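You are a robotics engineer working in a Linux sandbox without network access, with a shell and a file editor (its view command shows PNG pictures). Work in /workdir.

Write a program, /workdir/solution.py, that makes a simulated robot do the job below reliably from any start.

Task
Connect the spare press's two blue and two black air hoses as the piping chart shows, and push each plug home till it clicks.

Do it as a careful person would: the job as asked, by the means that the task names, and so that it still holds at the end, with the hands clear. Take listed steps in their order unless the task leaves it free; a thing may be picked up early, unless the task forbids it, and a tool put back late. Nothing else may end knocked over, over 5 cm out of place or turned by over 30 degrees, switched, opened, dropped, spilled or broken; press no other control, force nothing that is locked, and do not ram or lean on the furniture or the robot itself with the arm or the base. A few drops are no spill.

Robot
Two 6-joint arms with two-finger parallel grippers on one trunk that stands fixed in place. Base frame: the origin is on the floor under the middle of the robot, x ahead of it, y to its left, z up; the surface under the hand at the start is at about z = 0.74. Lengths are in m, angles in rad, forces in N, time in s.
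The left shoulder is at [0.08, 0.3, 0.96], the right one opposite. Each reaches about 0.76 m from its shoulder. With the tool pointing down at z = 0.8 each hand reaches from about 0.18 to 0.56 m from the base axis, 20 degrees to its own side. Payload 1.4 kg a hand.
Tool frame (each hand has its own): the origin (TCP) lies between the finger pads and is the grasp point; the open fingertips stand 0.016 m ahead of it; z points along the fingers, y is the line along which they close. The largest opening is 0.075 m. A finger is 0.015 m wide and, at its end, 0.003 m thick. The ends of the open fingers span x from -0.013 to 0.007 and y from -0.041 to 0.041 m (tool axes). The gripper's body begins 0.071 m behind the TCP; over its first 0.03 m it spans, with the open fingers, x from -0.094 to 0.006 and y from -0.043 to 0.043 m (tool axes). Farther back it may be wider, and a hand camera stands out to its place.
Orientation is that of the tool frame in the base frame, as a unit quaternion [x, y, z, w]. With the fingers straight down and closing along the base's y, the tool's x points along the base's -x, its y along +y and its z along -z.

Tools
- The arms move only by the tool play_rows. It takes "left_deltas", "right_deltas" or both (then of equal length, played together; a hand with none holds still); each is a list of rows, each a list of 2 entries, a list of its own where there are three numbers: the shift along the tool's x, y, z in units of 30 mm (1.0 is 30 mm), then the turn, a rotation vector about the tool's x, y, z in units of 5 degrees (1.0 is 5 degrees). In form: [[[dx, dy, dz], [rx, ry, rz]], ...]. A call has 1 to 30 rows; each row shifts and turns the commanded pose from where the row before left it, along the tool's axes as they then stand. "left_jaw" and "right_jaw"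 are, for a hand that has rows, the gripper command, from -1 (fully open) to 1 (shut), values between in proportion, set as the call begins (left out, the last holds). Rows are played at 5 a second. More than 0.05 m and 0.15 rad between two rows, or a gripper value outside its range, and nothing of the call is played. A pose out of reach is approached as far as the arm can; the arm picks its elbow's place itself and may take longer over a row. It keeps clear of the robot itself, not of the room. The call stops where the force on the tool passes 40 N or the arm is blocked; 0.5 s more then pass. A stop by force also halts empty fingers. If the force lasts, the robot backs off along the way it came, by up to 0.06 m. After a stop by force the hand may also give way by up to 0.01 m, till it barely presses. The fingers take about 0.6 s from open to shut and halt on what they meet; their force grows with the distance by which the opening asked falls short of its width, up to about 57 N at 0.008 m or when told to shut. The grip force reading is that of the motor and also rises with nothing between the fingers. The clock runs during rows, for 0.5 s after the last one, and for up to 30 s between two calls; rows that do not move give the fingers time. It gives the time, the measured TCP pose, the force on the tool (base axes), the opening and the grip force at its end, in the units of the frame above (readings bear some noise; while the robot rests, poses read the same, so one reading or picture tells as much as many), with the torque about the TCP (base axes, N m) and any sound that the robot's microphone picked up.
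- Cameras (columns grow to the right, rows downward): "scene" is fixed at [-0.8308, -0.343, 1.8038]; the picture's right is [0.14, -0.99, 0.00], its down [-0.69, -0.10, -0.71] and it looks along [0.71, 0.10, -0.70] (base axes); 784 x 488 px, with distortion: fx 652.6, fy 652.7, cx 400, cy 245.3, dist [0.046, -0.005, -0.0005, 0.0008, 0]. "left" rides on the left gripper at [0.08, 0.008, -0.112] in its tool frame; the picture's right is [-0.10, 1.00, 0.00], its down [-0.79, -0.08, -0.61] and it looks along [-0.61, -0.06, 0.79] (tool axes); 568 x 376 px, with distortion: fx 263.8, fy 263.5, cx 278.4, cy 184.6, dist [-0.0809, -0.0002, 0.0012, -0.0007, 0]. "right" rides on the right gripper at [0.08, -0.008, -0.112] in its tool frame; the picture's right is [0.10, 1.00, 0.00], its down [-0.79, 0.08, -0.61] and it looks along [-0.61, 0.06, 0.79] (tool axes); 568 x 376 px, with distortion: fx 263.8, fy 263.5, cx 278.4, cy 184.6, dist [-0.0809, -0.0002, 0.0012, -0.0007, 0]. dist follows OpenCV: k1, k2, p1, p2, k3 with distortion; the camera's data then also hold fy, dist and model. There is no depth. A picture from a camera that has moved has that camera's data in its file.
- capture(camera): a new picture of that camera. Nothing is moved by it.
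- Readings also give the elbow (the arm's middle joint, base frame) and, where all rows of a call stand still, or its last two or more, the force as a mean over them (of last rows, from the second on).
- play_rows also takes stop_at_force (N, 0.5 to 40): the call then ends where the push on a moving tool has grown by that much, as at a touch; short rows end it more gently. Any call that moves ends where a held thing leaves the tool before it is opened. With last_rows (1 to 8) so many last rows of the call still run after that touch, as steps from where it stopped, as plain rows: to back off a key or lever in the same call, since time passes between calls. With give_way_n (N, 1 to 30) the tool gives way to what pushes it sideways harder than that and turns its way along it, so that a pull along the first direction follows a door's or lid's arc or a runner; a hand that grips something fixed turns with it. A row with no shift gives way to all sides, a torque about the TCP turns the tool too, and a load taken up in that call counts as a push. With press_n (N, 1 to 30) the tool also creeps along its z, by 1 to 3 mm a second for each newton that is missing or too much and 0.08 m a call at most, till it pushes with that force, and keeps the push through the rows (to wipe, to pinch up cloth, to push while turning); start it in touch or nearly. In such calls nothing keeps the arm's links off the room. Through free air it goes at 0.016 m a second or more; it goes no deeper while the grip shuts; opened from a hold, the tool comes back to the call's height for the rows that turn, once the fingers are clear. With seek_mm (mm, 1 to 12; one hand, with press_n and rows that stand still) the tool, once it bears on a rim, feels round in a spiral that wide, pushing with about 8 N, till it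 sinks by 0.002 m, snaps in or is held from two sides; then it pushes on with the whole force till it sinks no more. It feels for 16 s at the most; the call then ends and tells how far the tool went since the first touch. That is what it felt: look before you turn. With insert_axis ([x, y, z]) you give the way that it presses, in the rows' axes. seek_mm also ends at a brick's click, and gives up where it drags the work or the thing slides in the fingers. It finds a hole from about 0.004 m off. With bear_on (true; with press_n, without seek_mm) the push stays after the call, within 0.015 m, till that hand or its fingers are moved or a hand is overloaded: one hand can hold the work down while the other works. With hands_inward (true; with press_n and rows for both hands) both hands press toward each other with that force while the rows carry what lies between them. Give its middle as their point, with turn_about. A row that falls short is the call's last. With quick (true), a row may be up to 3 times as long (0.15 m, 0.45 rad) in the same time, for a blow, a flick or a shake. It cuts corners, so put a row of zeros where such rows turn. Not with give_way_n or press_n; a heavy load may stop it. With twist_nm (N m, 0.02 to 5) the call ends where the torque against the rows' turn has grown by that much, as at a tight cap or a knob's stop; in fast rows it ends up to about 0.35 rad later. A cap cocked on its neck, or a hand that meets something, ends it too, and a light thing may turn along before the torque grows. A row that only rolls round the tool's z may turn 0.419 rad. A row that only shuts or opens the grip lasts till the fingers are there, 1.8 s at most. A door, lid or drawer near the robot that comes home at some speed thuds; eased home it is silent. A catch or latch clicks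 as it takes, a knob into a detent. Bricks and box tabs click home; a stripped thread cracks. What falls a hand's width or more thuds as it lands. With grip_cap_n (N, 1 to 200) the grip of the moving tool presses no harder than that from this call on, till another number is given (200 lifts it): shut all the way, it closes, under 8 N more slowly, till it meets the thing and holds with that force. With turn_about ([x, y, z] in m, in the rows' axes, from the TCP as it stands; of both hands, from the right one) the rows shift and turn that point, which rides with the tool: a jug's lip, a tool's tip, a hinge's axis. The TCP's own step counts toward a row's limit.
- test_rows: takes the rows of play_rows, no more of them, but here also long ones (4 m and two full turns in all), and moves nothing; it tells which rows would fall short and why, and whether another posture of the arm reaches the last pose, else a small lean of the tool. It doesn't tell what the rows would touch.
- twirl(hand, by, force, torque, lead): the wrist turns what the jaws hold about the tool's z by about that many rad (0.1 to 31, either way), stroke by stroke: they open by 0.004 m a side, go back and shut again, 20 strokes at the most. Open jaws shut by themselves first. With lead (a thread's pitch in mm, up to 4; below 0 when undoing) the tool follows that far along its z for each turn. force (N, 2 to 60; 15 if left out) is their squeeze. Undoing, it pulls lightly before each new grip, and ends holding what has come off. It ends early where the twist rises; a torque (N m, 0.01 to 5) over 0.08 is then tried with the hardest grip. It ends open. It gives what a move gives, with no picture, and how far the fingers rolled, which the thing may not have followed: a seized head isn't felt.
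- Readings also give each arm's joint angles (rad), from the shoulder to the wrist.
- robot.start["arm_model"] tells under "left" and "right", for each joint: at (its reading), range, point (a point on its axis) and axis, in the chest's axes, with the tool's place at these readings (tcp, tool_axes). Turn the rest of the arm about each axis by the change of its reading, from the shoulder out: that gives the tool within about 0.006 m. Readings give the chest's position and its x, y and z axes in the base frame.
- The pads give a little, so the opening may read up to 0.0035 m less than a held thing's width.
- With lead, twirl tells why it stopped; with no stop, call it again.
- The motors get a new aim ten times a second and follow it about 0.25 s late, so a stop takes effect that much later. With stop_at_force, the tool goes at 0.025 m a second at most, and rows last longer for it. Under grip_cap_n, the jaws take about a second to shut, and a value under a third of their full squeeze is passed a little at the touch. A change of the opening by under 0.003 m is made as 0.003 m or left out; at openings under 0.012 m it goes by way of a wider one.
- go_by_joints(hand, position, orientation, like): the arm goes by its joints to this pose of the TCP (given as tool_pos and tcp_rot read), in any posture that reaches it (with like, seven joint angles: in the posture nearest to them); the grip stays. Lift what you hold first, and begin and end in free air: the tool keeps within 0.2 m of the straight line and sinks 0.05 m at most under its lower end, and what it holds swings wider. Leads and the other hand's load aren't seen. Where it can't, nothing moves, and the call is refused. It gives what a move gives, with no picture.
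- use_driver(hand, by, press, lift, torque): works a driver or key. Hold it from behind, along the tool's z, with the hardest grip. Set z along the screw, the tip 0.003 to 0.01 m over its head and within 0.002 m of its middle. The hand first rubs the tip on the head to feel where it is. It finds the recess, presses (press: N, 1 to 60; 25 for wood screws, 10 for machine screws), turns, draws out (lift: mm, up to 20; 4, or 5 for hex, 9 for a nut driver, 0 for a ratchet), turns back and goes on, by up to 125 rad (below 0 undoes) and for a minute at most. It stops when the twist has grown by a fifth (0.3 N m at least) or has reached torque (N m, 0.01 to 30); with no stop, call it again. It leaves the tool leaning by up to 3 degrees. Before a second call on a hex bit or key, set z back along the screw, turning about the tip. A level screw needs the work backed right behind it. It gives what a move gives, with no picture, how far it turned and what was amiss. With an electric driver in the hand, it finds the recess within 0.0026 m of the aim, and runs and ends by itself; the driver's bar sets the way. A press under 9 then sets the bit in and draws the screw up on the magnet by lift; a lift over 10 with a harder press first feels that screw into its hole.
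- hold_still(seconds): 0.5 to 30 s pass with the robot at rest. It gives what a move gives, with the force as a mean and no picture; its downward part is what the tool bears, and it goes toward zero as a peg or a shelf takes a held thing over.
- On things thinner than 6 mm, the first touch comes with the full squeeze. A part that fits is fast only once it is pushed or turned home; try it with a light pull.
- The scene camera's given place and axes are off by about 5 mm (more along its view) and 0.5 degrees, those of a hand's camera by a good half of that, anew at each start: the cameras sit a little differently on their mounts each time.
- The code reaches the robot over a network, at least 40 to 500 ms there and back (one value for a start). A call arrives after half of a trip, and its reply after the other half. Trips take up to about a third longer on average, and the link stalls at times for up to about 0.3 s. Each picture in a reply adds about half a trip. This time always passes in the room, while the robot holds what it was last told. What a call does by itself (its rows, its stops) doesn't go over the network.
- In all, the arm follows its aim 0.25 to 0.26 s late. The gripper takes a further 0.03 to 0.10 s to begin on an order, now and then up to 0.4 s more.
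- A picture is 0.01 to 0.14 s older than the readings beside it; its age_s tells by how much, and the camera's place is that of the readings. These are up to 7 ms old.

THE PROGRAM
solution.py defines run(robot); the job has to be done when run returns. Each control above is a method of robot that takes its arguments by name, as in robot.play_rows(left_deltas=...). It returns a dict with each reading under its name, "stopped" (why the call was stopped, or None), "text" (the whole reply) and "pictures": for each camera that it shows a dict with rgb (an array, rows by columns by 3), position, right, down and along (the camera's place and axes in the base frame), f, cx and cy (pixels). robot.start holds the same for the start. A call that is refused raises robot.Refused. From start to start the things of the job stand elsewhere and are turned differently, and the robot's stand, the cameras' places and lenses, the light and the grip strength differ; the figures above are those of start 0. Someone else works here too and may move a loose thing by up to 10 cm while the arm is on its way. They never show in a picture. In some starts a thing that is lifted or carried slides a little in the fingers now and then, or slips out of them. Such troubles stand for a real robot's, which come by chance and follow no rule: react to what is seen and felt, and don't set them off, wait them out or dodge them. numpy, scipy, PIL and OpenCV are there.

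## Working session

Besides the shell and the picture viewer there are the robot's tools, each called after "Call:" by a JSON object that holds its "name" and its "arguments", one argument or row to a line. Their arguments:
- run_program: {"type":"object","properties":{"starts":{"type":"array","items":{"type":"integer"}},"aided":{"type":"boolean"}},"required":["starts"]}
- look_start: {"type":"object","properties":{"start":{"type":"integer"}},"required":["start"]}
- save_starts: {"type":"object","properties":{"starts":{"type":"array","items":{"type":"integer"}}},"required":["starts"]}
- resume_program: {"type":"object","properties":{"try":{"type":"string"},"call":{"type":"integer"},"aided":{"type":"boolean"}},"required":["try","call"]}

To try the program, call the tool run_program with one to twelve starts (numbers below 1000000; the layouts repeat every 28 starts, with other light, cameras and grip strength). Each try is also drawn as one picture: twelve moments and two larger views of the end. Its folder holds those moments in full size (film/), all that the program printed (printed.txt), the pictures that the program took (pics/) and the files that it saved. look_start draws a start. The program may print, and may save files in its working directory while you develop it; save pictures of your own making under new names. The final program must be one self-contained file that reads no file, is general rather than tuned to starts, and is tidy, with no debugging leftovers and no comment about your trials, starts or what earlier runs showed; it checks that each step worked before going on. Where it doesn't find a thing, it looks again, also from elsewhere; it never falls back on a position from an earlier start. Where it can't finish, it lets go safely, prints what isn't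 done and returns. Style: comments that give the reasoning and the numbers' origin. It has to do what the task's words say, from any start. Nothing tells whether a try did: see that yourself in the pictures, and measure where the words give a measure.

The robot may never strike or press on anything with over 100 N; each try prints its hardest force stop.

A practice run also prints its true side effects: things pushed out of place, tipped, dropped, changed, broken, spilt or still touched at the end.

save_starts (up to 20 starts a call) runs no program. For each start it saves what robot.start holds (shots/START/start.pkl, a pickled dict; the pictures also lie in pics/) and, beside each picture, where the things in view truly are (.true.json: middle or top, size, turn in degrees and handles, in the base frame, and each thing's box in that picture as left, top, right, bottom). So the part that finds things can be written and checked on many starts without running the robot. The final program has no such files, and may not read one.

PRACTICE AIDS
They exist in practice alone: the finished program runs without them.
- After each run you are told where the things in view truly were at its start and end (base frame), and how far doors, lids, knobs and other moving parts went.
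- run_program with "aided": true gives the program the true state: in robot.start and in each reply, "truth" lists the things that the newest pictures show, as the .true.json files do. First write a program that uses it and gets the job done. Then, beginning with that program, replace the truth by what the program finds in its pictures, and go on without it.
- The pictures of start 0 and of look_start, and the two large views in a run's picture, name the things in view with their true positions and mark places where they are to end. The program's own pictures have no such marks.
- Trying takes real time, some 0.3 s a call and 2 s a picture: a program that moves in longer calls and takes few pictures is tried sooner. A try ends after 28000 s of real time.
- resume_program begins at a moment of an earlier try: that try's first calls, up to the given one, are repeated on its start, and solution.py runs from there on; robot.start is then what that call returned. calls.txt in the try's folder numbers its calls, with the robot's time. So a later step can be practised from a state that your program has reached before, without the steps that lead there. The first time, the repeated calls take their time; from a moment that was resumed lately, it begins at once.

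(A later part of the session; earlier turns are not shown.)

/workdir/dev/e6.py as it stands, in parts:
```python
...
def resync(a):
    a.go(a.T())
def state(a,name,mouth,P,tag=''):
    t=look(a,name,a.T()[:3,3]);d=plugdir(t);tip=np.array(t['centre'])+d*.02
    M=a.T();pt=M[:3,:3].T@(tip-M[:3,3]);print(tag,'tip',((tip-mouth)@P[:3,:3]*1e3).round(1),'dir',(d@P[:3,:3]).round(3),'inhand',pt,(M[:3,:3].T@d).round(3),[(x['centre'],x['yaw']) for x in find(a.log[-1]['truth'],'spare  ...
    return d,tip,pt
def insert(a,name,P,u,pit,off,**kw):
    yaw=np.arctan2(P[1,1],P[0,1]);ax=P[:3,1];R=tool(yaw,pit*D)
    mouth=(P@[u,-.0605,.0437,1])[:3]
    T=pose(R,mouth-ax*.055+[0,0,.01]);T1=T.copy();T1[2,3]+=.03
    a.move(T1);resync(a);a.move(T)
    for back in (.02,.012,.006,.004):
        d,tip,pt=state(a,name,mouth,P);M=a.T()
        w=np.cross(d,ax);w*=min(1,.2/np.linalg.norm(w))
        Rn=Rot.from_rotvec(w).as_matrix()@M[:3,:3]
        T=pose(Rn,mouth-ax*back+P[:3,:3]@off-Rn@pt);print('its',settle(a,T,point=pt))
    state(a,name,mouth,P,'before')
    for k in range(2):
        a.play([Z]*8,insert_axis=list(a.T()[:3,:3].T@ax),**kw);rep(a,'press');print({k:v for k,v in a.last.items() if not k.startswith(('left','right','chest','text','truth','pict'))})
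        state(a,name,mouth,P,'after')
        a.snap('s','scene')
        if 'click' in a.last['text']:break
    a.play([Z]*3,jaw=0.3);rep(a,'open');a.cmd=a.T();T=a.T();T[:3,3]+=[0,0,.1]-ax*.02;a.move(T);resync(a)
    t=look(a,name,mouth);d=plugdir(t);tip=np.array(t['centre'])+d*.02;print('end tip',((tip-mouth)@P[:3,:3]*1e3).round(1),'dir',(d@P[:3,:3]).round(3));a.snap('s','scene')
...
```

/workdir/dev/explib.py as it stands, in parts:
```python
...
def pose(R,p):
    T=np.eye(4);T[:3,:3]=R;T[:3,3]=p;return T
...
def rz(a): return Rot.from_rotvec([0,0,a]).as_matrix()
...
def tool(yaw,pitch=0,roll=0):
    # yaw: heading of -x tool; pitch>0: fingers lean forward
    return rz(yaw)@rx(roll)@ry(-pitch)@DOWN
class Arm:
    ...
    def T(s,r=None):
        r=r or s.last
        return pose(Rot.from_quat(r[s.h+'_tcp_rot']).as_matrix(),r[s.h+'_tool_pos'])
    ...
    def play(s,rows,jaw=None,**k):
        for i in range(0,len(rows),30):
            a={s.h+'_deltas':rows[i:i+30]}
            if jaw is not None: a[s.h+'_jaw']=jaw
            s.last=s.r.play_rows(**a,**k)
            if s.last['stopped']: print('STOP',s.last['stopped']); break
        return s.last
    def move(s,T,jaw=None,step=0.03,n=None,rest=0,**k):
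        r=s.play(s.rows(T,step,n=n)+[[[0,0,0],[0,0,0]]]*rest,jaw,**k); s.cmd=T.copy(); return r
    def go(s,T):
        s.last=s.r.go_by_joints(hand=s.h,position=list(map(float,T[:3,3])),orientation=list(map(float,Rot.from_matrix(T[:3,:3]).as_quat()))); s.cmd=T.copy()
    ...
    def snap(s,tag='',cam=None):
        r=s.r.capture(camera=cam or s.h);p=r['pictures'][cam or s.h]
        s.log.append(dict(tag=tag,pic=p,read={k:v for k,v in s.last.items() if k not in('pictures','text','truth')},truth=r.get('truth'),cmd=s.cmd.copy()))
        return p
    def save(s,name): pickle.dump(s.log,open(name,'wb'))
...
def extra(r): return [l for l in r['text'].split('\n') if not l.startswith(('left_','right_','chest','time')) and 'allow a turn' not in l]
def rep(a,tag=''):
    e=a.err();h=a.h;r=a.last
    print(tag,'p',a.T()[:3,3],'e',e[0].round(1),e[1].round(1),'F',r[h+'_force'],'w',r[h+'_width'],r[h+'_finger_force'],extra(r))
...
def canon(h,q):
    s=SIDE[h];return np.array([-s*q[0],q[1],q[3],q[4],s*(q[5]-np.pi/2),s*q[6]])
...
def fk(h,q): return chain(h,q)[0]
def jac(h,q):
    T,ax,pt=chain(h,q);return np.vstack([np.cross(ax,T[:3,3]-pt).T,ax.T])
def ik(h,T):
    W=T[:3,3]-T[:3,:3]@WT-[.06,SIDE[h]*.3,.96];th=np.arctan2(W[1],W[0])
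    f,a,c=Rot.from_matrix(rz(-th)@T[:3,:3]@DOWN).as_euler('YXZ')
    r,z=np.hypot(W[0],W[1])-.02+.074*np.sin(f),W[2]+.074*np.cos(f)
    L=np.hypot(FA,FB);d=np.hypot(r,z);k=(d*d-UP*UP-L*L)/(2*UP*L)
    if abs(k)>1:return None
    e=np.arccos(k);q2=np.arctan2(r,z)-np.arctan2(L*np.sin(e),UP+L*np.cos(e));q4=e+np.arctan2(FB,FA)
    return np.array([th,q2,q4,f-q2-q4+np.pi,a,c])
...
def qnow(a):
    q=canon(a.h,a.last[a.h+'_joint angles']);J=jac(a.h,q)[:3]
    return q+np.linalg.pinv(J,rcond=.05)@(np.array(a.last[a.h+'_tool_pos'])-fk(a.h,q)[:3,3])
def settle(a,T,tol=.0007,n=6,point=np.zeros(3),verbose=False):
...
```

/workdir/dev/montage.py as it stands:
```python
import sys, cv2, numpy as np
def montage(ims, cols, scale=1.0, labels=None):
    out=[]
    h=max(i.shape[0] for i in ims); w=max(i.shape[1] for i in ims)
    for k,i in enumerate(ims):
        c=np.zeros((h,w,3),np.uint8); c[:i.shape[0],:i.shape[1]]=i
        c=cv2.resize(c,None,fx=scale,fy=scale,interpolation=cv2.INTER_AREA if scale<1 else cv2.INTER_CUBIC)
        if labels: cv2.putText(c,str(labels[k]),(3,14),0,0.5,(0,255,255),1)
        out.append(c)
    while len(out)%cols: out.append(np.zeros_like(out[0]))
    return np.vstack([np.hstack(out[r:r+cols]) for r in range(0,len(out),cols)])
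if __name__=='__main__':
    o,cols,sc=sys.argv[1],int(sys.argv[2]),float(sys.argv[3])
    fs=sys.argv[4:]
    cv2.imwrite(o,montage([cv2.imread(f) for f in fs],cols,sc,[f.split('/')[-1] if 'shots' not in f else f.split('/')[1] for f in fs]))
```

View /tmp/m.png

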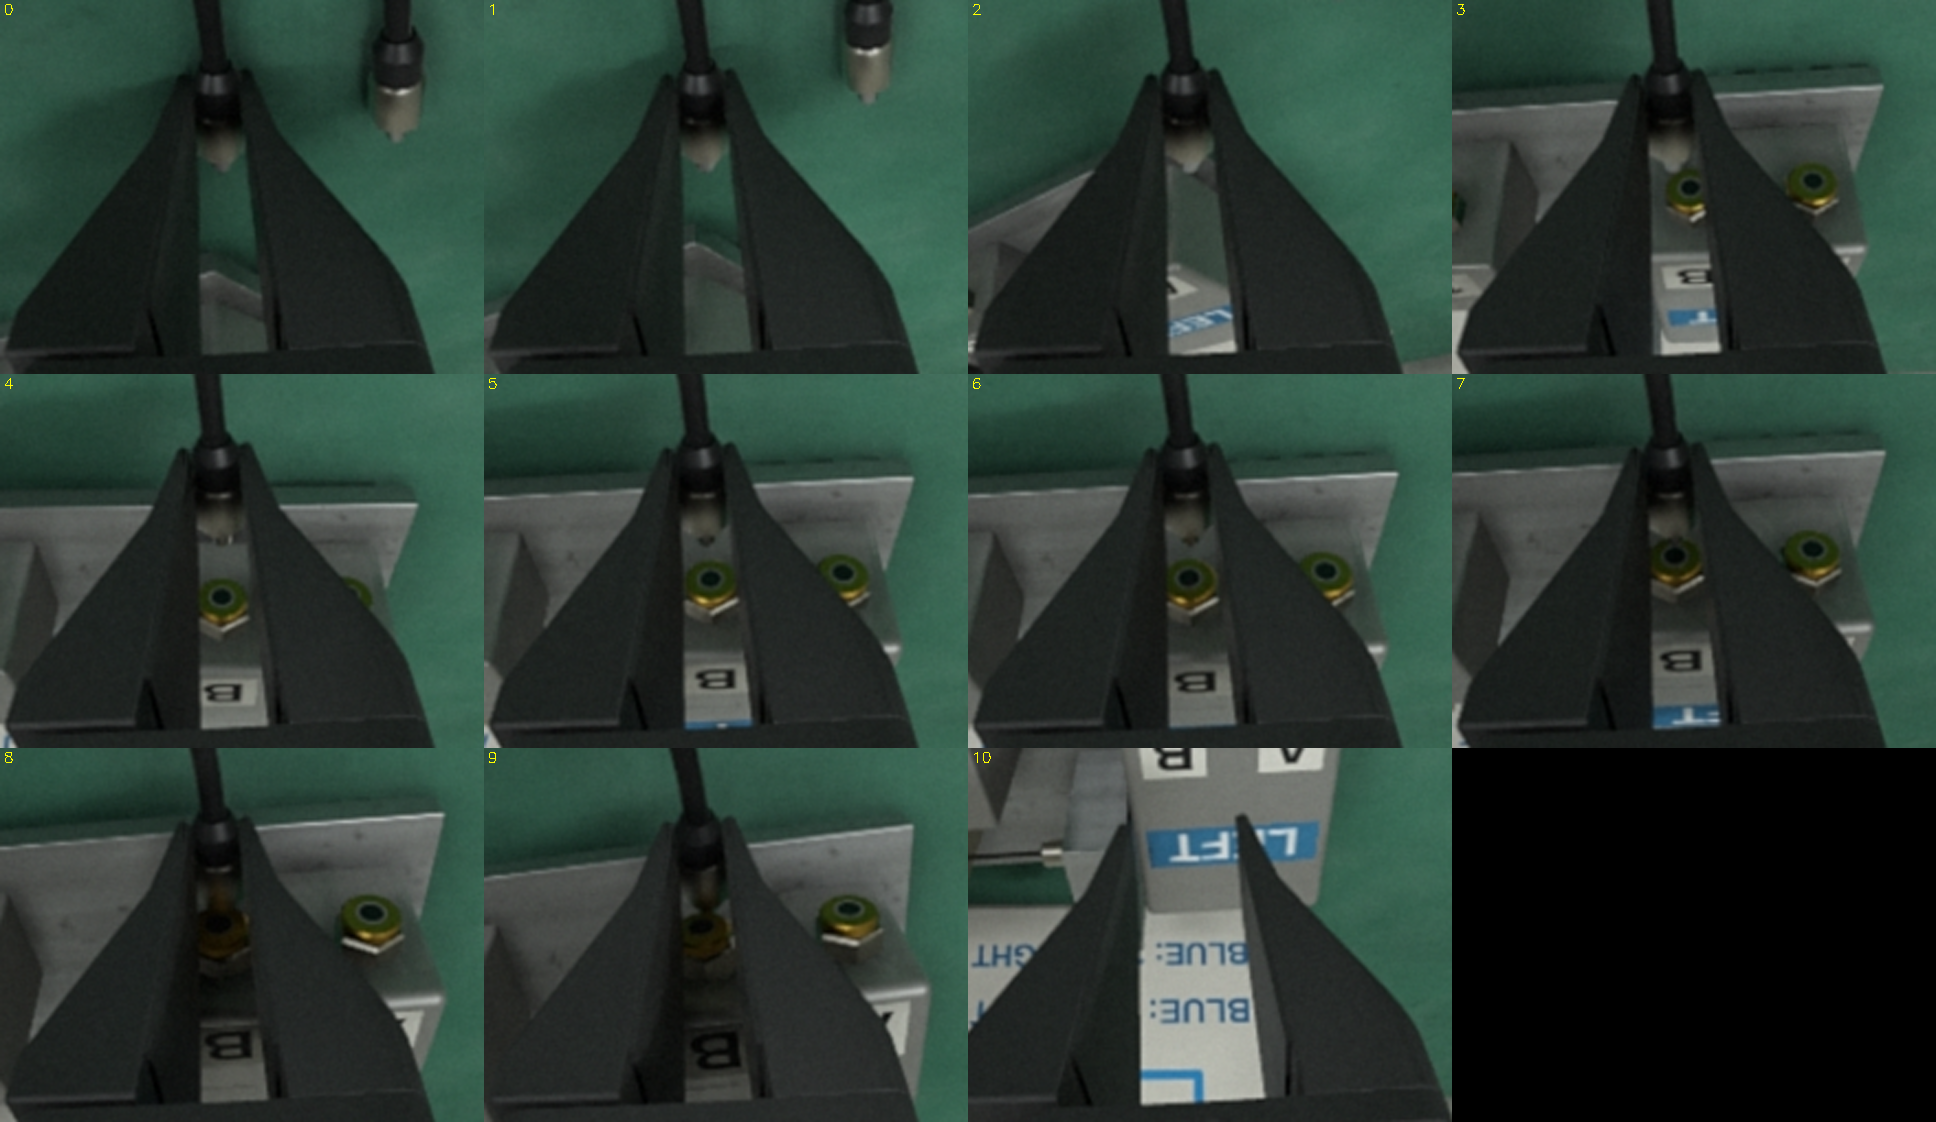

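```bash
cd /workdir; cat > dev/t11.py <<'E'
import sys,pickle; sys.path.insert(0,'dev')
from explib import *
rows=[]
for f,h in (('runs/009_start2/logl.pkl','left'),('runs/004_start7/log.pkl','right'),('runs/005_start7/logl.pkl','left')):
    L=pickle.load(open(f,'rb'));E=[];Tq=[]
    for l in L:
        r=l['read']
        if 'cmd' not in l: continue
        q=canon(h,r[h+'_joint angles']);qc=ik(h,l['cmd'])
        if qc is None: continue
        W=np.r_[r[h+'_force'],r[h+'_ft_torque']]
        E.append(qc-q);Tq.append(-jac(h,q).T@W)
    E=np.array(E);Tq=np.array(Tq)
    print(f,len(E))
    if '009' in f:
        for e,t in zip(E,Tq): print((e*1e3).round(),t.round(2))
    for j in range(6):
        if len(E)>3:
            m=np.abs(E[:,j])<.2
            p=np.polyfit(E[m,j],Tq[m,j],1);print(j,p.round(2),np.std(np.polyval(p,E[m,j])-Tq[m,j]).round(3),np.std(Tq[m,j]).round(3))
E
python3 dev/t11.py; cat runs/009_start2/calls.txt | tail -22 | cut -c1-200
```

```text
runs/009_start2/logl.pkl 14
[ 0. -2.  3. -9. 11. -2.] [ 0.22  0.04 -1.66 -1.18  0.18 -0.12]
[  0. -42.  -3.  25.  10.  -6.] [ 0.21 -0.86 -0.54  0.01  0.19 -0.08]
[  0. -30.  -5.  41.  10.  -4.] [ 0.07 -0.84 -0.68 -0.04  0.09 -0.06]
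[ -6.  11.  10. -23.  13.  15.] [-0.07  0.59  0.59  0.16  0.01  0.04]
[-0. -5.  9. 12.  1. -4.] [ 0.06  0.55  0.95  0.57  0.08 -0.08]
[  2.  -2. -10.  -2.   1.  -6.] [-0.02 -0.85 -1.66 -0.99  0.01  0.07]
[ -1. -22.   6.  -3.  -1.  -0.] [-0.1   0.47  2.23  1.68 -0.09 -0.13]
[-2. 12. 10.  6. -2. -0.] [ 0.15  0.94  0.83  0.27  0.09 -0.01]
[ -32. -130.  229. -168.   28.   40.] [ 1.56 -1.47 -4.12 -3.03  0.58  0.08]
[ -32. -130.  229. -168.   28.   40.] [ 1.56 -1.47 -4.12 -3.03  0.58  0.08]
[ -52. -308.  552. -496.   80.   93.] [ 3.06 -1.68 -5.51 -4.61  1.01  0.15]
[ -52. -308.  552. -496.   80.   93.] [ 3.06 -1.68 -5.51 -4.61  1.01  0.15]
[-1. -3.  0. -9. -1. -1.] [-0.02  0.28  0.38  0.19  0.02  0.  ]
[-1. -3.  0. -9. -1. -1.] [-0.02  0.28  0.38  0.19  0.02  0.  ]
0 [-56.25   0.  ] 0.181 1.102
1 [13.96  0.21] 0.469 0.814
2 [121.65  -0.17] 0.861 1.159
3 [17.22  0.01] 0.734 1.348
4 [12.84  0.03] 0.102 0.358
5 [ 2.1  -0.03] 0.052 0.088
runs/004_start7/log.pkl 28
0 [ 1.51 -0.17] 0.251 0.271
1 [-47.09   0.11] 0.114 0.374
2 [-28.07  -3.64] 0.658 1.859
3 [-7.22  0.12] 1.43 1.513
4 [0.53 0.  ] 0.132 0.132
5 [0.73 0.07] 0.149 0.155
runs/005_start7/logl.pkl 25
0 [28.09 -0.08] 0.288 0.302
1 [25.99 -0.22] 0.751 0.83
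2 [74.04 -0.34] 0.904 1.229
3 [-1.71 -0.38] 0.753 0.753
4 [-1.73 -0.  ] 0.126 0.127
5 [14.54 -0.07] 0.054 0.145
35 39.0 s play_rows
36 40.0 s play_rows
37 41.0 s play_rows
38 42.0 s play_rows
39 42.3 s capture
40 43.6 s play_rows
41 44.6 s play_rows
42 45.7 s play_rows
43 46.9 s play_rows
44 48.0 s play_rows
45 48.3 s capture
46 50.9 s play_rows
47 51.2 s capture
48 51.7 s capture
49 54.3 s play_rows
50 54.6 s capture
51 55.1 s capture
52 57.3 s play_rows
53 58.9 s play_rows
54 60.0 s go_by_joints
55 60.3 s capture
56 60.8 s capture
```

```bash
cd /workdir; python3 - <<'E'
s=open('dev/e6.py').read()
s=s[:s.index('def insert')]
open('dev/e7.py','w').write(s+'''
def jrep(a,tag=''):
    q=qnow(a);qc=ik(a.h,a.cmd);r=a.last;W=np.r_[r[a.h+'_force'],r[a.h+'_ft_torque']]
    print(tag,'e',((qc-q)*1e3).round(),'tau',(-jac(a.h,q).T@W).round(2),'F',W[:3],extra(r))
def run(robot):
    a=Arm(robot,'left');name='black hose plug';a.go(a.T())
    P=pose(rz(-87*D),[.517,-.001,.74]);ax=P[:3,1]
    mouth=(P@[-.14,-.0605,.045,1])[:3]
    for back in (.006,.004,.002,0,-.002,-.004,-.006):
        d,tip,pt=state(a,name,mouth,P);M=a.T()
        w=np.cross(d,ax);w*=min(1,.1/np.linalg.norm(w))
        Rn=Rot.from_rotvec(w).as_matrix()@M[:3,:3]
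        T=pose(Rn,mouth-ax*back-Rn@pt);print('back',back,'its',settle(a,T,point=pt,n=4));jrep(a)
    state(a,name,mouth,P)
    K=np.array([80,80,80,40,10,10.])
    q0=qnow(a);e0=ik(a.h,a.cmd)-q0
    for F in (3,6,9,12,15,18,21,24,28,32):
        q=qnow(a);T=fk(a.h,q);W=np.r_[ax*F,np.cross(T[:3,:3]@pt,ax*F)]
        a.move(fk(a.h,q0+e0+jac(a.h,q).T@W/K),step=.01);jrep(a,'F %d'%F);state(a,name,mouth,P)
        if 'click' in a.last['text'] or a.last['stopped']:break
    a.play([Z]*3,jaw=0.3);rep(a,'open');a.go(a.T());T=a.T();T[:3,3]+=[0,0,.1]-ax*.02;a.move(T);resync(a)
    state(a,name,mouth,P);a.snap('s','scene')
    a.save('logl.pkl')
''')
E
cat dev/explib.py dev/e7.py > solution.py
```

```text
(no output)
```

Call:
{"name": "resume_program", "arguments": {
  "try": "009_start2",
  "call": 44,
  "aided": true
}}

```text
start 2: the program ran to its end; ended at 105 s after 62 calls; force stops 0; side effects: none; picture: runs/010_start2/film.png
truly, at the start (base frame, m): blue air hose middle [0.35, -0.299, 0.748]; blue hose plug middle [0.239, -0.319, 0.747], turned -90.0 degrees; blue hose plug middle [0.24, -0.276, 0.747], turned -92.0 degrees; blue air hose middle [0.419, -0.265, 0.746]; blue hose plug middle [0.34, -0.195, 0.747], turned -136.0 degrees; blue hose plug middle [0.314, -0.23, 0.747], turned -114.0 degrees; black air hose middle [0.276, 0.312, 0.744]; black hose plug middle [0.388, 0.296, 0.747], turned 69.0 degrees; black hose plug middle [0.375, 0.258, 0.747], turned 61.0 degrees; black air hose middle [0.393, 0.362, 0.744]; black hose plug middle [0.506, 0.377, 0.747], turned 85.0 degrees; black hose plug middle [0.503, 0.337, 0.747], turned 77.0 degrees; spare press middle [0.517, -0.001, 0.787], turned -87.0 degrees; piping chart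 middle [0.72, -0.017, 0.873], turned -91.0 degrees
truly, at the end (base frame, m): blue air hose middle [0.35, -0.299, 0.748]; blue hose plug middle [0.239, -0.319, 0.747], turned -90.0 degrees; blue hose plug middle [0.24, -0.276, 0.747], turned -92.0 degrees; blue air hose middle [0.419, -0.265, 0.746]; blue hose plug middle [0.34, -0.195, 0.747], turned -136.0 degrees; blue hose plug middle [0.314, -0.23, 0.747], turned -114.0 degrees; black air hose middle [0.303, 0.143, 0.745]; black hose plug middle [0.377, 0.239, 0.747], turned 126.0 degrees; black hose plug middle [0.426, 0.145, 0.747], turned 95.0 degrees; black air hose middle [0.393, 0.362, 0.744]; black hose plug middle [0.506, 0.377, 0.747], turned 85.0 degrees; black hose plug middle [0.503, 0.337, 0.747], turned 77.0 degrees; spare press middle [0.518, -0.001, 0.787], turned -87.0 degrees; piping chart middle [0.72, -0.017, 0.873], turned -91.0 degrees
0.517, -0.001, 0.787], -87.0)]
F 9 e [ 17. -28. -21. -93.  76.   2.] tau [ 1.01 -1.77 -1.75 -0.74  0.55  0.01] F [-3.4 -1.1 -3.1] []
 tip [-0.6  3.7  1. ] dir [-0.017  1.    -0.   ] inhand [-0.026  -0.0034  0.0137] [-0.996  0.021  0.091] [([0.517, -0.001, 0.787], -87.0)]
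F 12 e [  23.  -33.  -33. -108.   97.    0.] tau [ 1.64 -2.32 -2.44 -1.12  0.82  0.02] F [-5.2 -1.9 -3.8] []
 tip [-0.6  3.7  1. ] dir [-0.017  1.    -0.   ] inhand [-0.0253 -0.0036  0.0139] [-0.995  0.019  0.093] [([0.517, -0.001, 0.787], -87.0)]
F 15 e [  28.  -39.  -44. -125.  120.    1.] tau [ 2.14 -4.55 -5.53 -2.66  0.97  0.12] F [-12.3  -0.1  -7. ] []
 tip [-0.6  3.7  1. ] dir [-0.017  1.    -0.   ] inhand [-0.0245 -0.0041  0.0141] [-0.995  0.017  0.095] [([0.517, -0.001, 0.787], -87.0)]
F 18 e [  35.  -44.  -57. -142.  140.    2.] tau [ 2.67 -3.89 -4.11 -1.78  1.31 -0.01] F [-9.  -3.  -6.7] []
 tip [-0.6  3.7  0.7] dir [-0.017  1.    -0.017] inhand [-0.0239 -0.0043  0.0147] [-0.993  0.016  0.114] [([0.517, -0.001, 0.787], -87.0)]
F 21 e [  41.  -50.  -68. -160.  163.    2.] tau [ 3.21 -4.99 -6.23 -3.11  1.52  0.1 ] F [-14.8  -1.8  -7.3] []
 tip [-1.6  3.8  1.7] dir [-0.017  1.    -0.017] inhand [-0.0235 -0.0034  0.014 ] [-0.993  0.014  0.114] [([0.517, -0.001, 0.787], -87.0)]
F 24 e [  47.  -56.  -75. -182.  184.    1.] tau [ 3.67 -4.32 -4.76 -2.15  1.8  -0.1 ] F [-11.4  -4.7  -7.2] []
 tip [-1.9  3.7  1.6] dir [-0.035  0.997 -0.07 ] inhand [-0.0224 -0.0034  0.0153] [-0.985  0.028  0.169] [([0.517, -0.001, 0.787], -87.0)]
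F 28 e [  55.  -63.  -73. -226.  210.   -3.] tau [ 4.4  -4.89 -6.22 -3.14  2.11 -0.02] F [-16.2  -4.4  -7.2] []
 tip [-3.5  3.5  0.8] dir [-0.165  0.937 -0.309] inhand [-0.02   -0.0023  0.0199] [-0.903  0.146  0.405] [([0.517, -0.001, 0.787], -87.0)]
STOP stopped in row 2 (left hand): the arm was blocked; the commanded pose is now the measured one
F 32 e [  68.  -70.  -78. -274.  248.   -1.] tau [ 0.33  0.64  0.18 -0.06  0.04  0.01] F [-1.2 -0.3  1.5] ['stops so far: 1', 'stopped in row 2 (left hand): the arm was blocked; the commanded pose is now the measured one']
 tip [-4.3  2.5  0.9] dir [-0.206  0.89  -0.407] inhand [-0.0228 -0.0003  0.0224] [-0.854  0.186  0.485] [([0.518, -0.001, 0.787], -87.0)]
open p [0.428  0.1377 0.8061] e [-116.7  -33.1  -60.8] [-4.6 27.2 -7.6] F [-0.3, -1.0, 0.5] w 0.0262 0.1 ['stops so far: 1']
 tip [-11.3  -2.8 -36.3] dir [-0.035  0.996  0.087] inhand [-0.0282  0.0021  0.1496] [-0.999  0.033 -0.017] [([0.518, -0.001, 0.787], -87.0)]
```

```bash
cd /workdir; cut -c1-150 runs/010_start2/printed.txt | head -40;  python3 - <<'E'
import sys,pickle; sys.path.insert(0,'dev')
from montage import montage
import cv2
L=pickle.load(open('runs/010_start2/logl.pkl','rb'))
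ims=[cv2.cvtColor(l['pic']['rgb'],cv2.COLOR_RGB2BGR)[135:235,235:335] for l in L if l['tag']=='l']
cv2.imwrite('/tmp/m.png',montage(ims[:18],6,3.2,list(range(len(ims)))))
E
```

```text
 tip [-0.6 -3.3 -0.7] dir [0.    1.    0.017] inhand [-0.0276 -0.003   0.0145] [-0.989 -0.022  0.144] [([0.517, -0.001, 0.787], -87.0)]
back 0.006 its 4
 e [ 2. 16. 11. -9. -1. -0.] tau [-0.05  0.54  0.06 -0.28 -0.07  0.07] F [-0.6  0.5  2. ] []
 tip [-0.7 -5.3 -1. ] dir [ 0.  1. -0.] inhand [-0.0282 -0.0029  0.0142] [-0.99  -0.022  0.142] [([0.517, -0.001, 0.787], -87.0)]
back 0.004 its 3
 e [  0.   4. -17.   3.  -9.   0.] tau [ 0.01 -0.56 -1.14 -0.72 -0.07  0.06] F [-2.7  1.2 -0.2] []
 tip [ 0.4 -4.3  0. ] dir [ 0.  1. -0.] inhand [-0.0278 -0.0031  0.0143] [-0.989 -0.022  0.144] [([0.517, -0.001, 0.787], -87.0)]
back 0.002 its 4
 e [  3.   3.  -9. -10.  -1.  -0.] tau [ 0.43 -0.97 -2.06 -1.32  0.16  0.05] F [-5.4  1.2 -0.2] []
 tip [ 0.2 -1.3  0. ] dir [-0.017  1.    -0.   ] inhand [-0.0286 -0.0039  0.014 ] [-0.99  -0.009  0.142] [([0.517, -0.001, 0.787], -87.0)]
back 0 its 4
 e [  2.  18. -13.   9.  -1.  -0.] tau [-0.15 -0.56 -2.17 -1.58 -0.07  0.14] F [-6.   3.1  1.3] []
 tip [-1.6 -3.2 -2.3] dir [ 0.     1.    -0.017] inhand [-0.0273 -0.0029  0.0143] [-0.988 -0.006  0.153] [([0.517, -0.001, 0.787], -87.0)]
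back -0.002 its 4
 e [ -1.  -4.  10. -15.   2.  -0.] tau [ 0.09  1.35  2.09  1.13  0.02 -0.05] F [ 4.4 -2.1  1.6] []
 tip [0.  1.7 0.7] dir [0.017 0.999 0.035] inhand [-0.0282 -0.0021  0.0138] [-0.993 -0.02   0.117] [([0.517, -0.001, 0.787], -87.0)]
back -0.004 its 4
 e [  2.   5.  11. -28.   1.   1.] tau [ 0.14  1.6   1.49  0.58  0.06 -0.08] F [ 1.7 -1.2  3. ] []
 tip [-0.7  1.7  0.3] dir [-0.017  1.     0.017] inhand [-0.0273 -0.0026  0.0139] [-0.995  0.003  0.095] [([0.517, -0.001, 0.787], -87.0)]
back -0.006 its 4
 e [ -2. -11.  16. -49.  15.  -1.] tau [ 0.31  1.5   2.29  1.3   0.17 -0.15] F [ 4.7 -3.   1.6] []
 tip [-0.7  1.7  0.7] dir [-0.017  1.    -0.017] inhand [-0.0271 -0.0019  0.014 ] [-0.995  0.025  0.098] [([0.517, -0.001, 0.787], -87.0)]
F 3 e [  4. -16.   3. -64.  34.   0.] tau [ 0.03  1.07  1.91  1.22  0.09 -0.08] F [ 4.4 -2.   0.6] []
 tip [-0.7  1.7  0.7] dir [-0.017  1.    -0.017] inhand [-0.0262 -0.0028  0.0141] [-0.995  0.023  0.1  ] [([0.517, -0.001, 0.787], -87.0)]
F 6 e [ 10. -22.  -9. -76.  54.   1.] tau [ 0.8  -0.4   0.03  0.2   0.39 -0.07] F [ 0.2 -2.2 -1.3] []
 tip [-0.6  2.7  0.7] dir [-0.017  1.    -0.017] inhand [-0.0256 -0.0033  0.0139] [-0.994  0.02   0.104] [([0.517, -0.001, 0.787], -87.0)]
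F 9 e [ 17. -28. -21. -93.  76.   2.] tau [ 1.01 -1.77 -1.75 -0.74  0.55  0.01] F [-3.4 -1.1 -3.1] []
 tip [-0.6  3.7  1. ] dir [-0.017  1.    -0.   ] inhand [-0.026  -0.0034  0.0137] [-0.996  0.021  0.091] [([0.517, -0.001, 0.787], -87.0)]
F 12 e [  23.  -33.  -33. -108.   97.    0.] tau [ 1.64 -2.32 -2.44 -1.12  0.82  0.02] F [-5.2 -1.9 -3.8] []
 tip [-0.6  3.7  1. ] dir [-0.017  1.    -0.   ] inhand [-0.0253 -0.0036  0.0139] [-0.995  0.019  0.093] [([0.517, -0.001, 0.787], -87.0)]
F 15 e [  28.  -39.  -44. -125.  120.    1.] tau [ 2.14 -4.55 -5.53 -2.66  0.97  0.12] F [-12.3  -0.1  -7. ] []
 tip [-0.6  3.7  1. ] dir [-0.017  1.    -0.   ] inhand [-0.0245 -0.0041  0.0141] [-0.995  0.017  0.095] [([0.517, -0.001, 0.787], -87.0)]
F 18 e [  35.  -44.  -57. -142.  140.    2.] tau [ 2.67 -3.89 -4.11 -1.78  1.31 -0.01] F [-9.  -3.  -6.7] []
 tip [-0.6  3.7  0.7] dir [-0.017  1.    -0.017] inhand [-0.0239 -0.0043  0.0147] [-0.993  0.016  0.114] [([0.517, -0.001, 0.787], -87.0)]
F 21 e [  41.  -50.  -68. -160.  163.    2.] tau [ 3.21 -4.99 -6.23 -3.11  1.52  0.1 ] F [-14.8  -1.8  -7.3] []
 tip [-1.6  3.8  1.7] dir [-0.017  1.    -0.017] inhand [-0.0235 -0.0034  0.014 ] [-0.993  0.014  0.114] [([0.517, -0.001, 0.787], -87.0)]
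F 24 e [  47.  -56.  -75. -182.  184.    1.] tau [ 3.67 -4.32 -4.76 -2.15  1.8  -0.1 ] F [-11.4  -4.7  -7.2] []
 tip [-1.9  3.7  1.6] dir [-0.035  0.997 -0.07 ] inhand [-0.0224 -0.0034  0.0153] [-0.985  0.028  0.169] [([0.517, -0.001, 0.787], -87.0)]
F 28 e [  55.  -63.  -73. -226.  210.   -3.] tau [ 4.4  -4.89 -6.22 -3.14  2.11 -0.02] F [-16.2  -4.4  -7.2] []
 tip [-3.5  3.5  0.8] dir [-0.165  0.937 -0.309] inhand [-0.02   -0.0023  0.0199] [-0.903  0.146  0.405] [([0.517, -0.001, 0.787], -87.0)]
```

View /tmp/m.png

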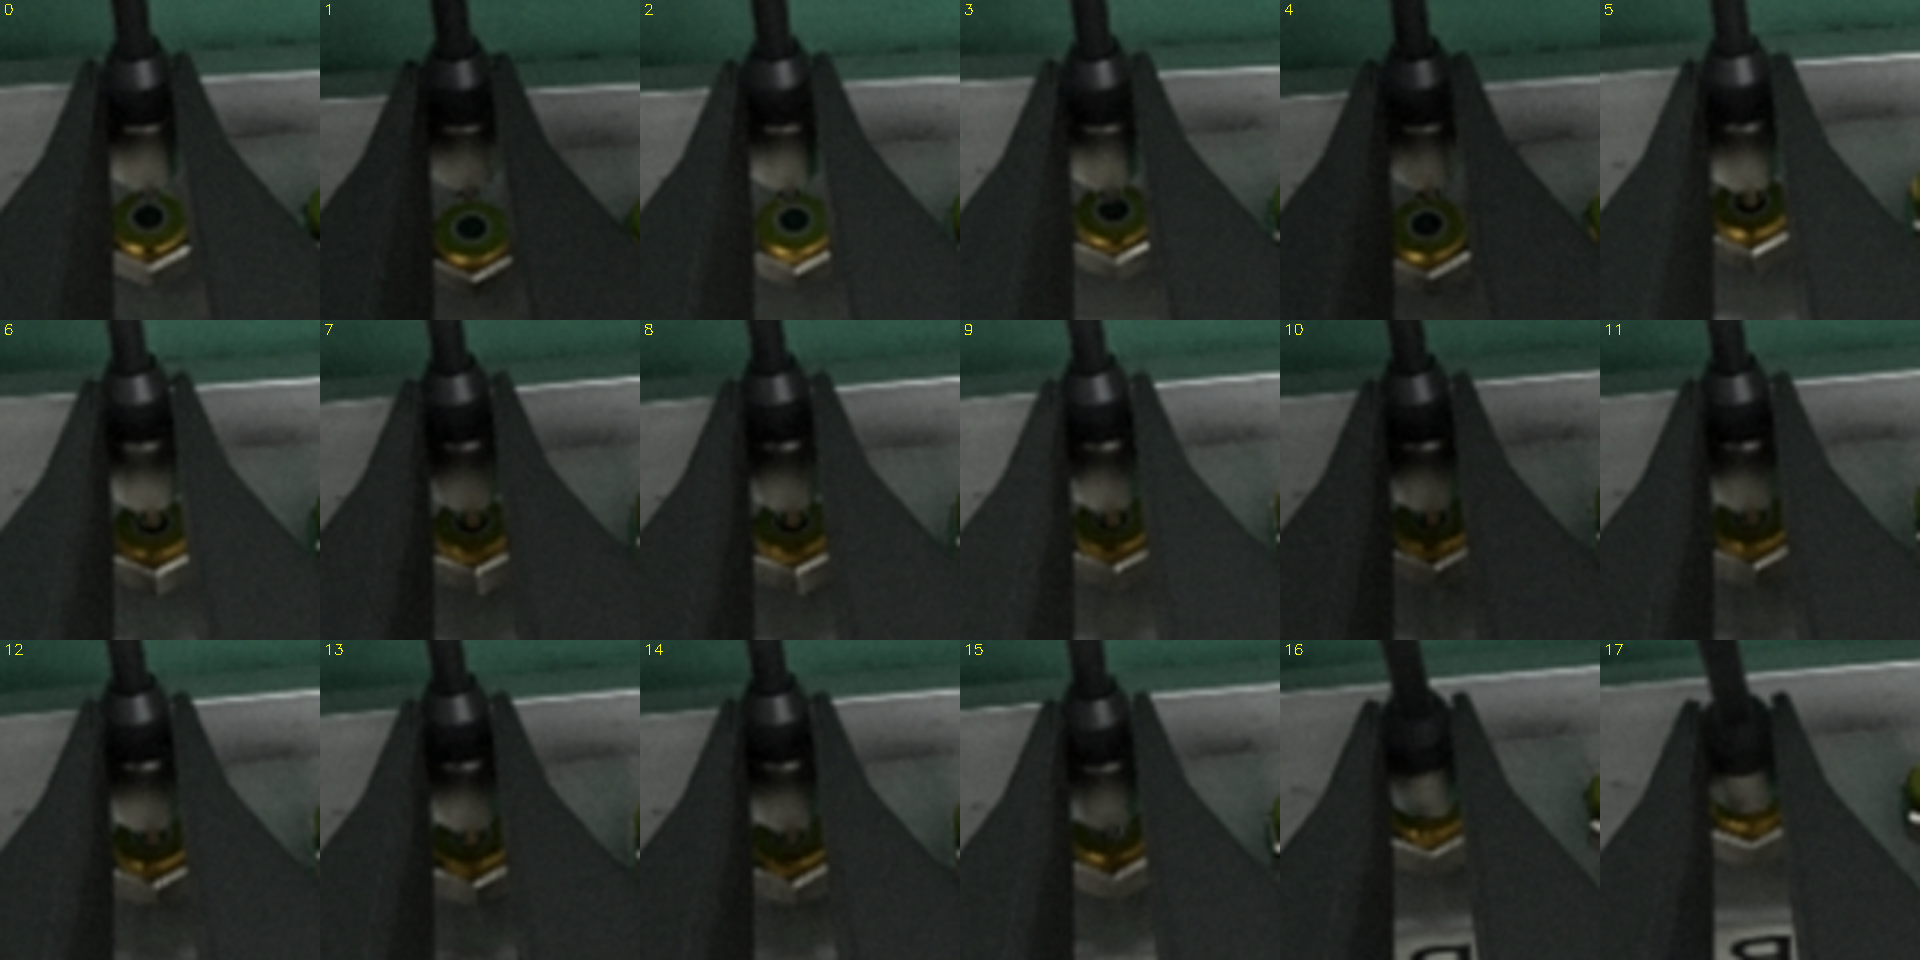

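```bash
cd /workdir; cat > dev/e8.py <<'E'
def run(robot):
    a=Arm(robot,'left');log=[]
    K=np.array([80,80,80,12,10,10.])
    for yaw,pit,p in ((0,35,[.40,.15]),(60,10,[.36,.16])):
        R=tool(yaw*D,pit*D)
        a.go(pose(R,[p[0],p[1],.80]));a.move(pose(R,[p[0],p[1],.77]),jaw=1)
        a.move(pose(R,[p[0],p[1],.752]),step=.005);a.move(pose(R,[p[0],p[1],.742]),step=.005)
        q0=qnow(a);pt=np.array([0,0,.016])
        for F in ([0,0,-5],[0,0,-10],[0,0,-15],[0,0,-20],[0,0,-25],[6,0,-25],[-6,0,-25],[0,6,-25],[0,-6,-25],[0,0,-25],[0,0,-15],[0,0,-5]):
            F=np.array(F,float);q=qnow(a);T=fk(a.h,q);W=np.r_[F,np.cross(T[:3,:3]@pt,F)]
            a.move(fk(a.h,q0+jac(a.h,q).T@W/K),step=.01,rest=2)
            q=qnow(a);qc=ik(a.h,a.cmd);r=a.last;Wm=np.r_[r[a.h+'_force'],r[a.h+'_ft_torque']]
            print(F,'dq',((q-q0)*1e3).round(),'e',((qc-q)*1e3).round(),'tau',(-jac(a.h,q).T@Wm).round(2),'F',Wm,extra(r))
            log.append((F,q,qc,Wm))
            if r['stopped']:break
        a.move(fk(a.h,q0));T=a.T();T[2,3]+=.06;a.move(T)
    pickle.dump(log,open('k.pkl','wb'))
E
cat dev/explib.py dev/e8.py > solution.py
```

```text
(no output)
```

Call:
{"name": "run_program", "arguments": {
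  "starts": [2],
  "aided": true
}}

```text
start 2: the program ran to its end; ended at 65 s after 36 calls; force stops 0; side effects: none; picture: runs/011_start2/film.png
truly, at the start (base frame, m): blue air hose middle [0.35, -0.299, 0.748]; blue hose plug middle [0.239, -0.319, 0.747], turned -90.0 degrees; blue hose plug middle [0.24, -0.276, 0.747], turned -92.0 degrees; blue air hose middle [0.419, -0.265, 0.746]; blue hose plug middle [0.34, -0.195, 0.747], turned -136.0 degrees; blue hose plug middle [0.314, -0.23, 0.747], turned -114.0 degrees; black air hose middle [0.276, 0.312, 0.744]; black hose plug middle [0.388, 0.296, 0.747], turned 69.0 degrees; black hose plug middle [0.375, 0.258, 0.747], turned 61.0 degrees; black air hose middle [0.393, 0.362, 0.744]; black hose plug middle [0.506, 0.377, 0.747], turned 85.0 degrees; black hose plug middle [0.503, 0.337, 0.747], turned 77.0 degrees; spare press middle [0.517, -0.001, 0.787], turned -87.0 degrees; piping chart middle [0.72, -0.017, 0.873], turned -91.0 degrees
truly, at the end (base frame, m): blue air hose middle [0.35, -0.299, 0.748]; blue hose plug middle [0.239, -0.319, 0.747], turned -90.0 degrees; blue hose plug middle [0.24, -0.276, 0.747], turned -92.0 degrees; blue air hose middle [0.419, -0.265, 0.746]; blue hose plug middle [0.34, -0.195, 0.747], turned -136.0 degrees; blue hose plug middle [0.314, -0.23, 0.747], turned -114.0 degrees; black air hose middle [0.276, 0.312, 0.744]; black hose plug middle [0.388, 0.296, 0.747], turned 69.0 degrees; black hose plug middle [0.375, 0.258, 0.747], turned 61.0 degrees; black air hose middle [0.393, 0.362, 0.744]; black hose plug middle [0.506, 0.377, 0.747], turned 85.0 degrees; black hose plug middle [0.503, 0.337, 0.747], turned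 77.0 degrees; spare press middle [0.517, -0.001, 0.787], turned -87.0 degrees; piping chart middle [0.72, -0.017, 0.873], turned -91.0 degrees
4  0.5  -1.02  0.15] F [-5.1   4.9  19.6   0.06 -0.26  0.11] []
[  0.   0. -25.] dq [ 1.  1. 12. -9. -4. -1.] e [ -1. 111.  60. 221. -57.  -1.] tau [ 0.72  6.61  3.39  1.39 -0.18 -0.05] F [-3.4  -0.6  20.1  -0.02 -0.17  0.  ] []
[  0.   0. -15.] dq [ -0.  -1.  12. -18.  -0.  -1.] e [  0.  68.  31. 142. -39.   0.] tau [ 0.67  3.12  1.73  0.78  0.05 -0.08] F [-1.8  -1.2   9.   -0.03 -0.17  0.01] []
[ 0.  0. -5.] dq [ -0.  -2.  11. -21.   0.  -0.] e [  0.  25.   3.  64. -13.  -0.] tau [ 0.51 -0.1  -0.54 -0.23  0.26 -0.11] F [-2.2  -0.6   0.4  -0.1  -0.06  0.03] []
[ 0.  0. -5.] dq [ 0. -1.  1.  0.  0. -0.] e [-0. 20. 10.  1.  5. -0.] tau [ 0.31  1.71  0.72 -0.08  0.16  0.  ] F [-1.2  -0.5   5.6   0.01 -0.15  0.01] []
[  0.   0. -10.] dq [ 0.  1.  1.  1.  2. -1.] e [-0. 39. 21.  2.  8.  1.] tau [-0.15  2.73  1.28 -0.18 -0.01  0.03] F [-0.5   0.7   9.2   0.05 -0.01  0.01] []
[  0.   0. -15.] dq [-1.  0.  2.  0.  4. -0.] e [ 1. 59. 30.  2. 10. -0.] tau [-0.26  4.76  2.57 -0.03  0.02  0.01] F [ 0.1   0.8  15.3   0.03 -0.02  0.  ] []
[  0.   0. -20.] dq [-1.  1.  2. -0.  5. -1.] e [ 1. 78. 41.  3. 14.  1.] tau [-0.16  6.07  3.44  0.08  0.19 -0.02] F [ 0.4   0.3  19.2  -0.02  0.02  0.01] []
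[  0.   0. -25.] dq [-0.  1.  3.  0.  5. -1.] e [ 0. 97. 52.  4. 18.  1.] tau [-0.16  7.08  3.6  -0.18  0.16  0.04] F [-0.8   0.9  23.1   0.   -0.07  0.  ] []
[  6.   0. -25.] dq [ 1.  2.  1. -4.  4.  2.] e [  10.   80.   23. -114.   62.   20.] tau [ 0.88  5.3   0.37 -1.88  0.67  0.3 ] F [-8.6   1.   21.9  -0.03 -0.11  0.02] []
[ -6.   0. -25.] dq [-4.  6.  9. 11.  0. -5.] e [ -6. 108.  77. 115. -21. -19.] tau [-0.76  8.72  6.26  1.25 -0.09 -0.29] F [ 4.9   0.   24.5  -0.03 -0.27  0.08] []
[  0.   6. -25.] dq [ 2.  2.  7.  7.  9. -1.] e [ 20. 101.  58.  35. 119. -11.] tau [ 1.3   7.48  4.15  0.12  1.11 -0.12] F [-1.7  -3.8  23.6  -0.19 -0.13  0.07] []
[  0.  -6. -25.] dq [-5.  2.  1. -1. -8.  0.] e [-18.  88.  39. -52. -75.  14.] tau [-1.5   7.28  3.64 -0.27 -0.57  0.06] F [ 0.6   4.6  24.    0.14 -0.06  0.02] []
[  0.   0. -25.] dq [ 2.  2.  6.  0.  2. -1.] e [-2. 96. 49.  4. 27.  0.] tau [-0.2   7.32  3.85 -0.07  0.18 -0.04] F [-0.5   0.7  23.6  -0.01 -0.11  0.06] []
[  0.   0. -15.] dq [ 0.  1.  2. -0.  2. -1.] e [-0. 58. 30.  1. 12.  1.] tau [-0.05  4.7   2.57  0.09  0.15 -0.07] F [-0.3   0.1  14.7  -0.02 -0.15  0.06] []
[ 0.  0. -5.] dq [ 1. -1.  1.  0. -1. -0.] e [-1. 20. 10.  1.  5. -0.] tau [ 0.21  1.72  0.72 -0.13  0.15  0.03] F [-1.   -0.2   5.8   0.   -0.07 -0.01] []
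```

```bash
cd /workdir; head -13 runs/011_start2/printed.txt | cut -c1-220; cat > dev/t12.py <<'E'
import sys,pickle; sys.path.insert(0,'dev')
from explib import *
from scipy.optimize import least_squares
L=pickle.load(open('runs/011_start2/k.pkl','rb'))
pt=np.array([0,0,.016])
def res(x):
    K=np.r_[80,x[0],x[1],x[2],x[3],x[4]];out=[]
    for F,q,qc,W in L:
        T=fk('left',q);J=jac('left',q);r=T[:3,:3]@pt
        Jp=J[:3]+np.cross(J[3:].T,r).T
        s=np.array([.4,1.1,1.,.12,.12,.12])
        f=np.linalg.lstsq(Jp.T/s[:,None],K*(qc-q)/s,rcond=None)[0]
        out+=list((K*(qc-q)-Jp.T@f)/s)+list((f+W[:3])/3)
    return np.array(out)
r=least_squares(res,[80,80,12,10,10]);print(r.x,np.std(r.fun));print(r.fun.reshape(-1,9).round(1))
E
python3 dev/t12.py
```

```text
[ 0.  0. -5.] dq [-0.  0.  0.  1. -4.  0.] e [ 0. 22. 14. 41. -9. -0.] tau [ 0.13  1.53  0.99  0.44 -0.03 -0.07] F [-0.2  -0.4   4.2  -0.03 -0.04  0.04] []
[  0.   0. -10.] dq [-3. -0.  1.  4. -4. -1.] e [  3.  45.  28.  80. -22.   0.] tau [-0.21  2.97  2.    0.84 -0.32  0.02] F [ 0.6   0.3   8.2   0.04 -0.02  0.02] []
[  0.   0. -15.] dq [-0.  1.  5.  1. -5. -1.] e [  0.  67.  38. 124. -33.   0.] tau [ 0.45  4.98  3.17  1.35 -0.15 -0.06] F [-0.6  -1.1  14.    0.01 -0.09  0.01] []
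[  0.   0. -20.] dq [-3.  1.  9. -2. -5. -3.] e [  3.  88.  48. 167. -46.   2.] tau [-0.08  6.98  3.91  1.66 -0.52 -0.03] F [-1.6   0.9  20.5  -0.08 -0.2   0.02] []
[  0.   0. -25.] dq [-1.  4. 15.  2. -4. -3.] e [  1. 108.  57. 204. -60.   2.] tau [-0.    7.48  3.66  1.56 -0.58 -0.01] F [-3.4   1.5  22.8  -0.12 -0.38  0.01] []
[  6.   0. -25.] dq [  0.   2.   9. -11.  -2.  -1.] e [ 11.  93.  31. 106. -20.   1.] tau [ 0.83  6.9   2.36  0.86 -0.2  -0.06] F [-7.3   0.7  23.   -0.08 -0.24  0.04] []
[ -6.   0. -25.] dq [-2.  2. 16.  1. -4. -3.] e [  -9.  126.   86.  313. -104.    2.] tau [-0.14  7.18  4.69  2.12 -0.66  0.01] F [ 0.4   0.2  19.7   0.01 -0.37  0.01] ["left hand out of reach, approached as far as the a
[  0.   6. -25.] dq [ 2.  2. 17. -6.  6. -5.] e [ 24. 117.  69. 264.  29. -22.] tau [ 2.85  6.94  4.7   2.07  0.87 -0.32] F [-2.7  -7.1  19.   -0.11 -0.11 -0.06] []
[  0.  -6. -25.] dq [ -6.   1.  12. -16. -11.   0.] e [ -20.  101.   42.  163. -158.   27.] tau [-0.97  5.65  1.54  0.5  -1.02  0.15] F [-5.1   4.9  19.6   0.06 -0.26  0.11] []
[  0.   0. -25.] dq [ 1.  1. 12. -9. -4. -1.] e [ -1. 111.  60. 221. -57.  -1.] tau [ 0.72  6.61  3.39  1.39 -0.18 -0.05] F [-3.4  -0.6  20.1  -0.02 -0.17  0.  ] []
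[  0.   0. -15.] dq [ -0.  -1.  12. -18.  -0.  -1.] e [  0.  68.  31. 142. -39.   0.] tau [ 0.67  3.12  1.73  0.78  0.05 -0.08] F [-1.8  -1.2   9.   -0.03 -0.17  0.01] []
[ 0.  0. -5.] dq [ -0.  -2.  11. -21.   0.  -0.] e [  0.  25.   3.  64. -13.  -0.] tau [ 0.51 -0.1  -0.54 -0.23  0.26 -0.11] F [-2.2  -0.6   0.4  -0.1  -0.06  0.03] []
[ 0.  0. -5.] dq [ 0. -1.  1.  0.  0. -0.] e [-0. 20. 10.  1.  5. -0.] tau [ 0.31  1.71  0.72 -0.08  0.16  0.  ] F [-1.2  -0.5   5.6   0.01 -0.15  0.01] []
[71.3768 78.0317  9.0368  8.4569  8.2962] 0.3492037125937019
[[-0.1  0.   0.2 -0.   0.1  0.   0.1 -0.1 -0.1]
 [ 0.1 -0.1  0.4 -0.1 -0.   0.1  0.6  0.1 -0.6]
 [-0.2  0.1  0.3 -0.1  0.1  0.   0.1 -0.4  0.1]
 [ 0.1 -0.1  0.1 -0.  -0.1  0.2  0.   0.3  0.5]
 [-0.1  0.1  0.  -0.   0.1  0.1 -0.7  0.4  0.2]
 [ 0.1 -0.  -0.2  0.1 -0.   0.1 -0.5  0.2  0.4]
 [-0.3  0.1  0.3 -0.1  0.2 -0.  -0.9 -0.1 -1.2]
 [ 0.1 -0.1 -0.   0.  -0.1  0.1 -0.2 -0.9 -1.5]
 [ 0.   0.  -0.3  0.1 -0.   0.1 -1.4 -0.1 -0.9]
 [-0.5  0.3  0.  -0.   0.3 -0.  -0.9 -0.2 -0.6]
 [-0.1  0.1 -0.5  0.1  0.   0.1 -0.4 -0.4 -1.5]
 [ 0.   0.1 -0.9  0.2 -0.   0.1 -0.9 -0.1 -1.3]
 [-0.   0.  -0.   0.   0.  -0.  -0.4 -0.2  0.3]
 [ 0.  -0.   0.1 -0.   0.   0.1 -0.2  0.2  0.1]
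 [ 0.3  0.   0.1 -0.  -0.2 -0.   0.   0.2  0.7]
 [ 0.3 -0.   0.1 -0.  -0.2  0.1  0.1  0.1  0.5]
 [ 0.2 -0.1  0.2 -0.  -0.1  0.1 -0.3  0.2  0.3]
 [ 0.3  0.1 -0.   0.  -0.1  0.1 -1.3  0.4  0.3]
 [ 0.5 -0.1  0.3 -0.  -0.3  0.   0.  -0.   0.7]
 [ 0.3 -0.   0.1 -0.  -0.2 -0.1 -0.4  0.3  0.4]
 [ 0.3 -0.   0.1 -0.  -0.2  0.1  0.2 -0.1  0.8]
 [-0.3 -0.  -0.   0.   0.2  0.  -0.2  0.2  0.5]
 [ 0.  -0.   0.1 -0.  -0.   0.1 -0.1 -0.   0.5]
 [-0.1 -0.  -0.   0.   0.1 -0.  -0.3 -0.1  0.4]]
```

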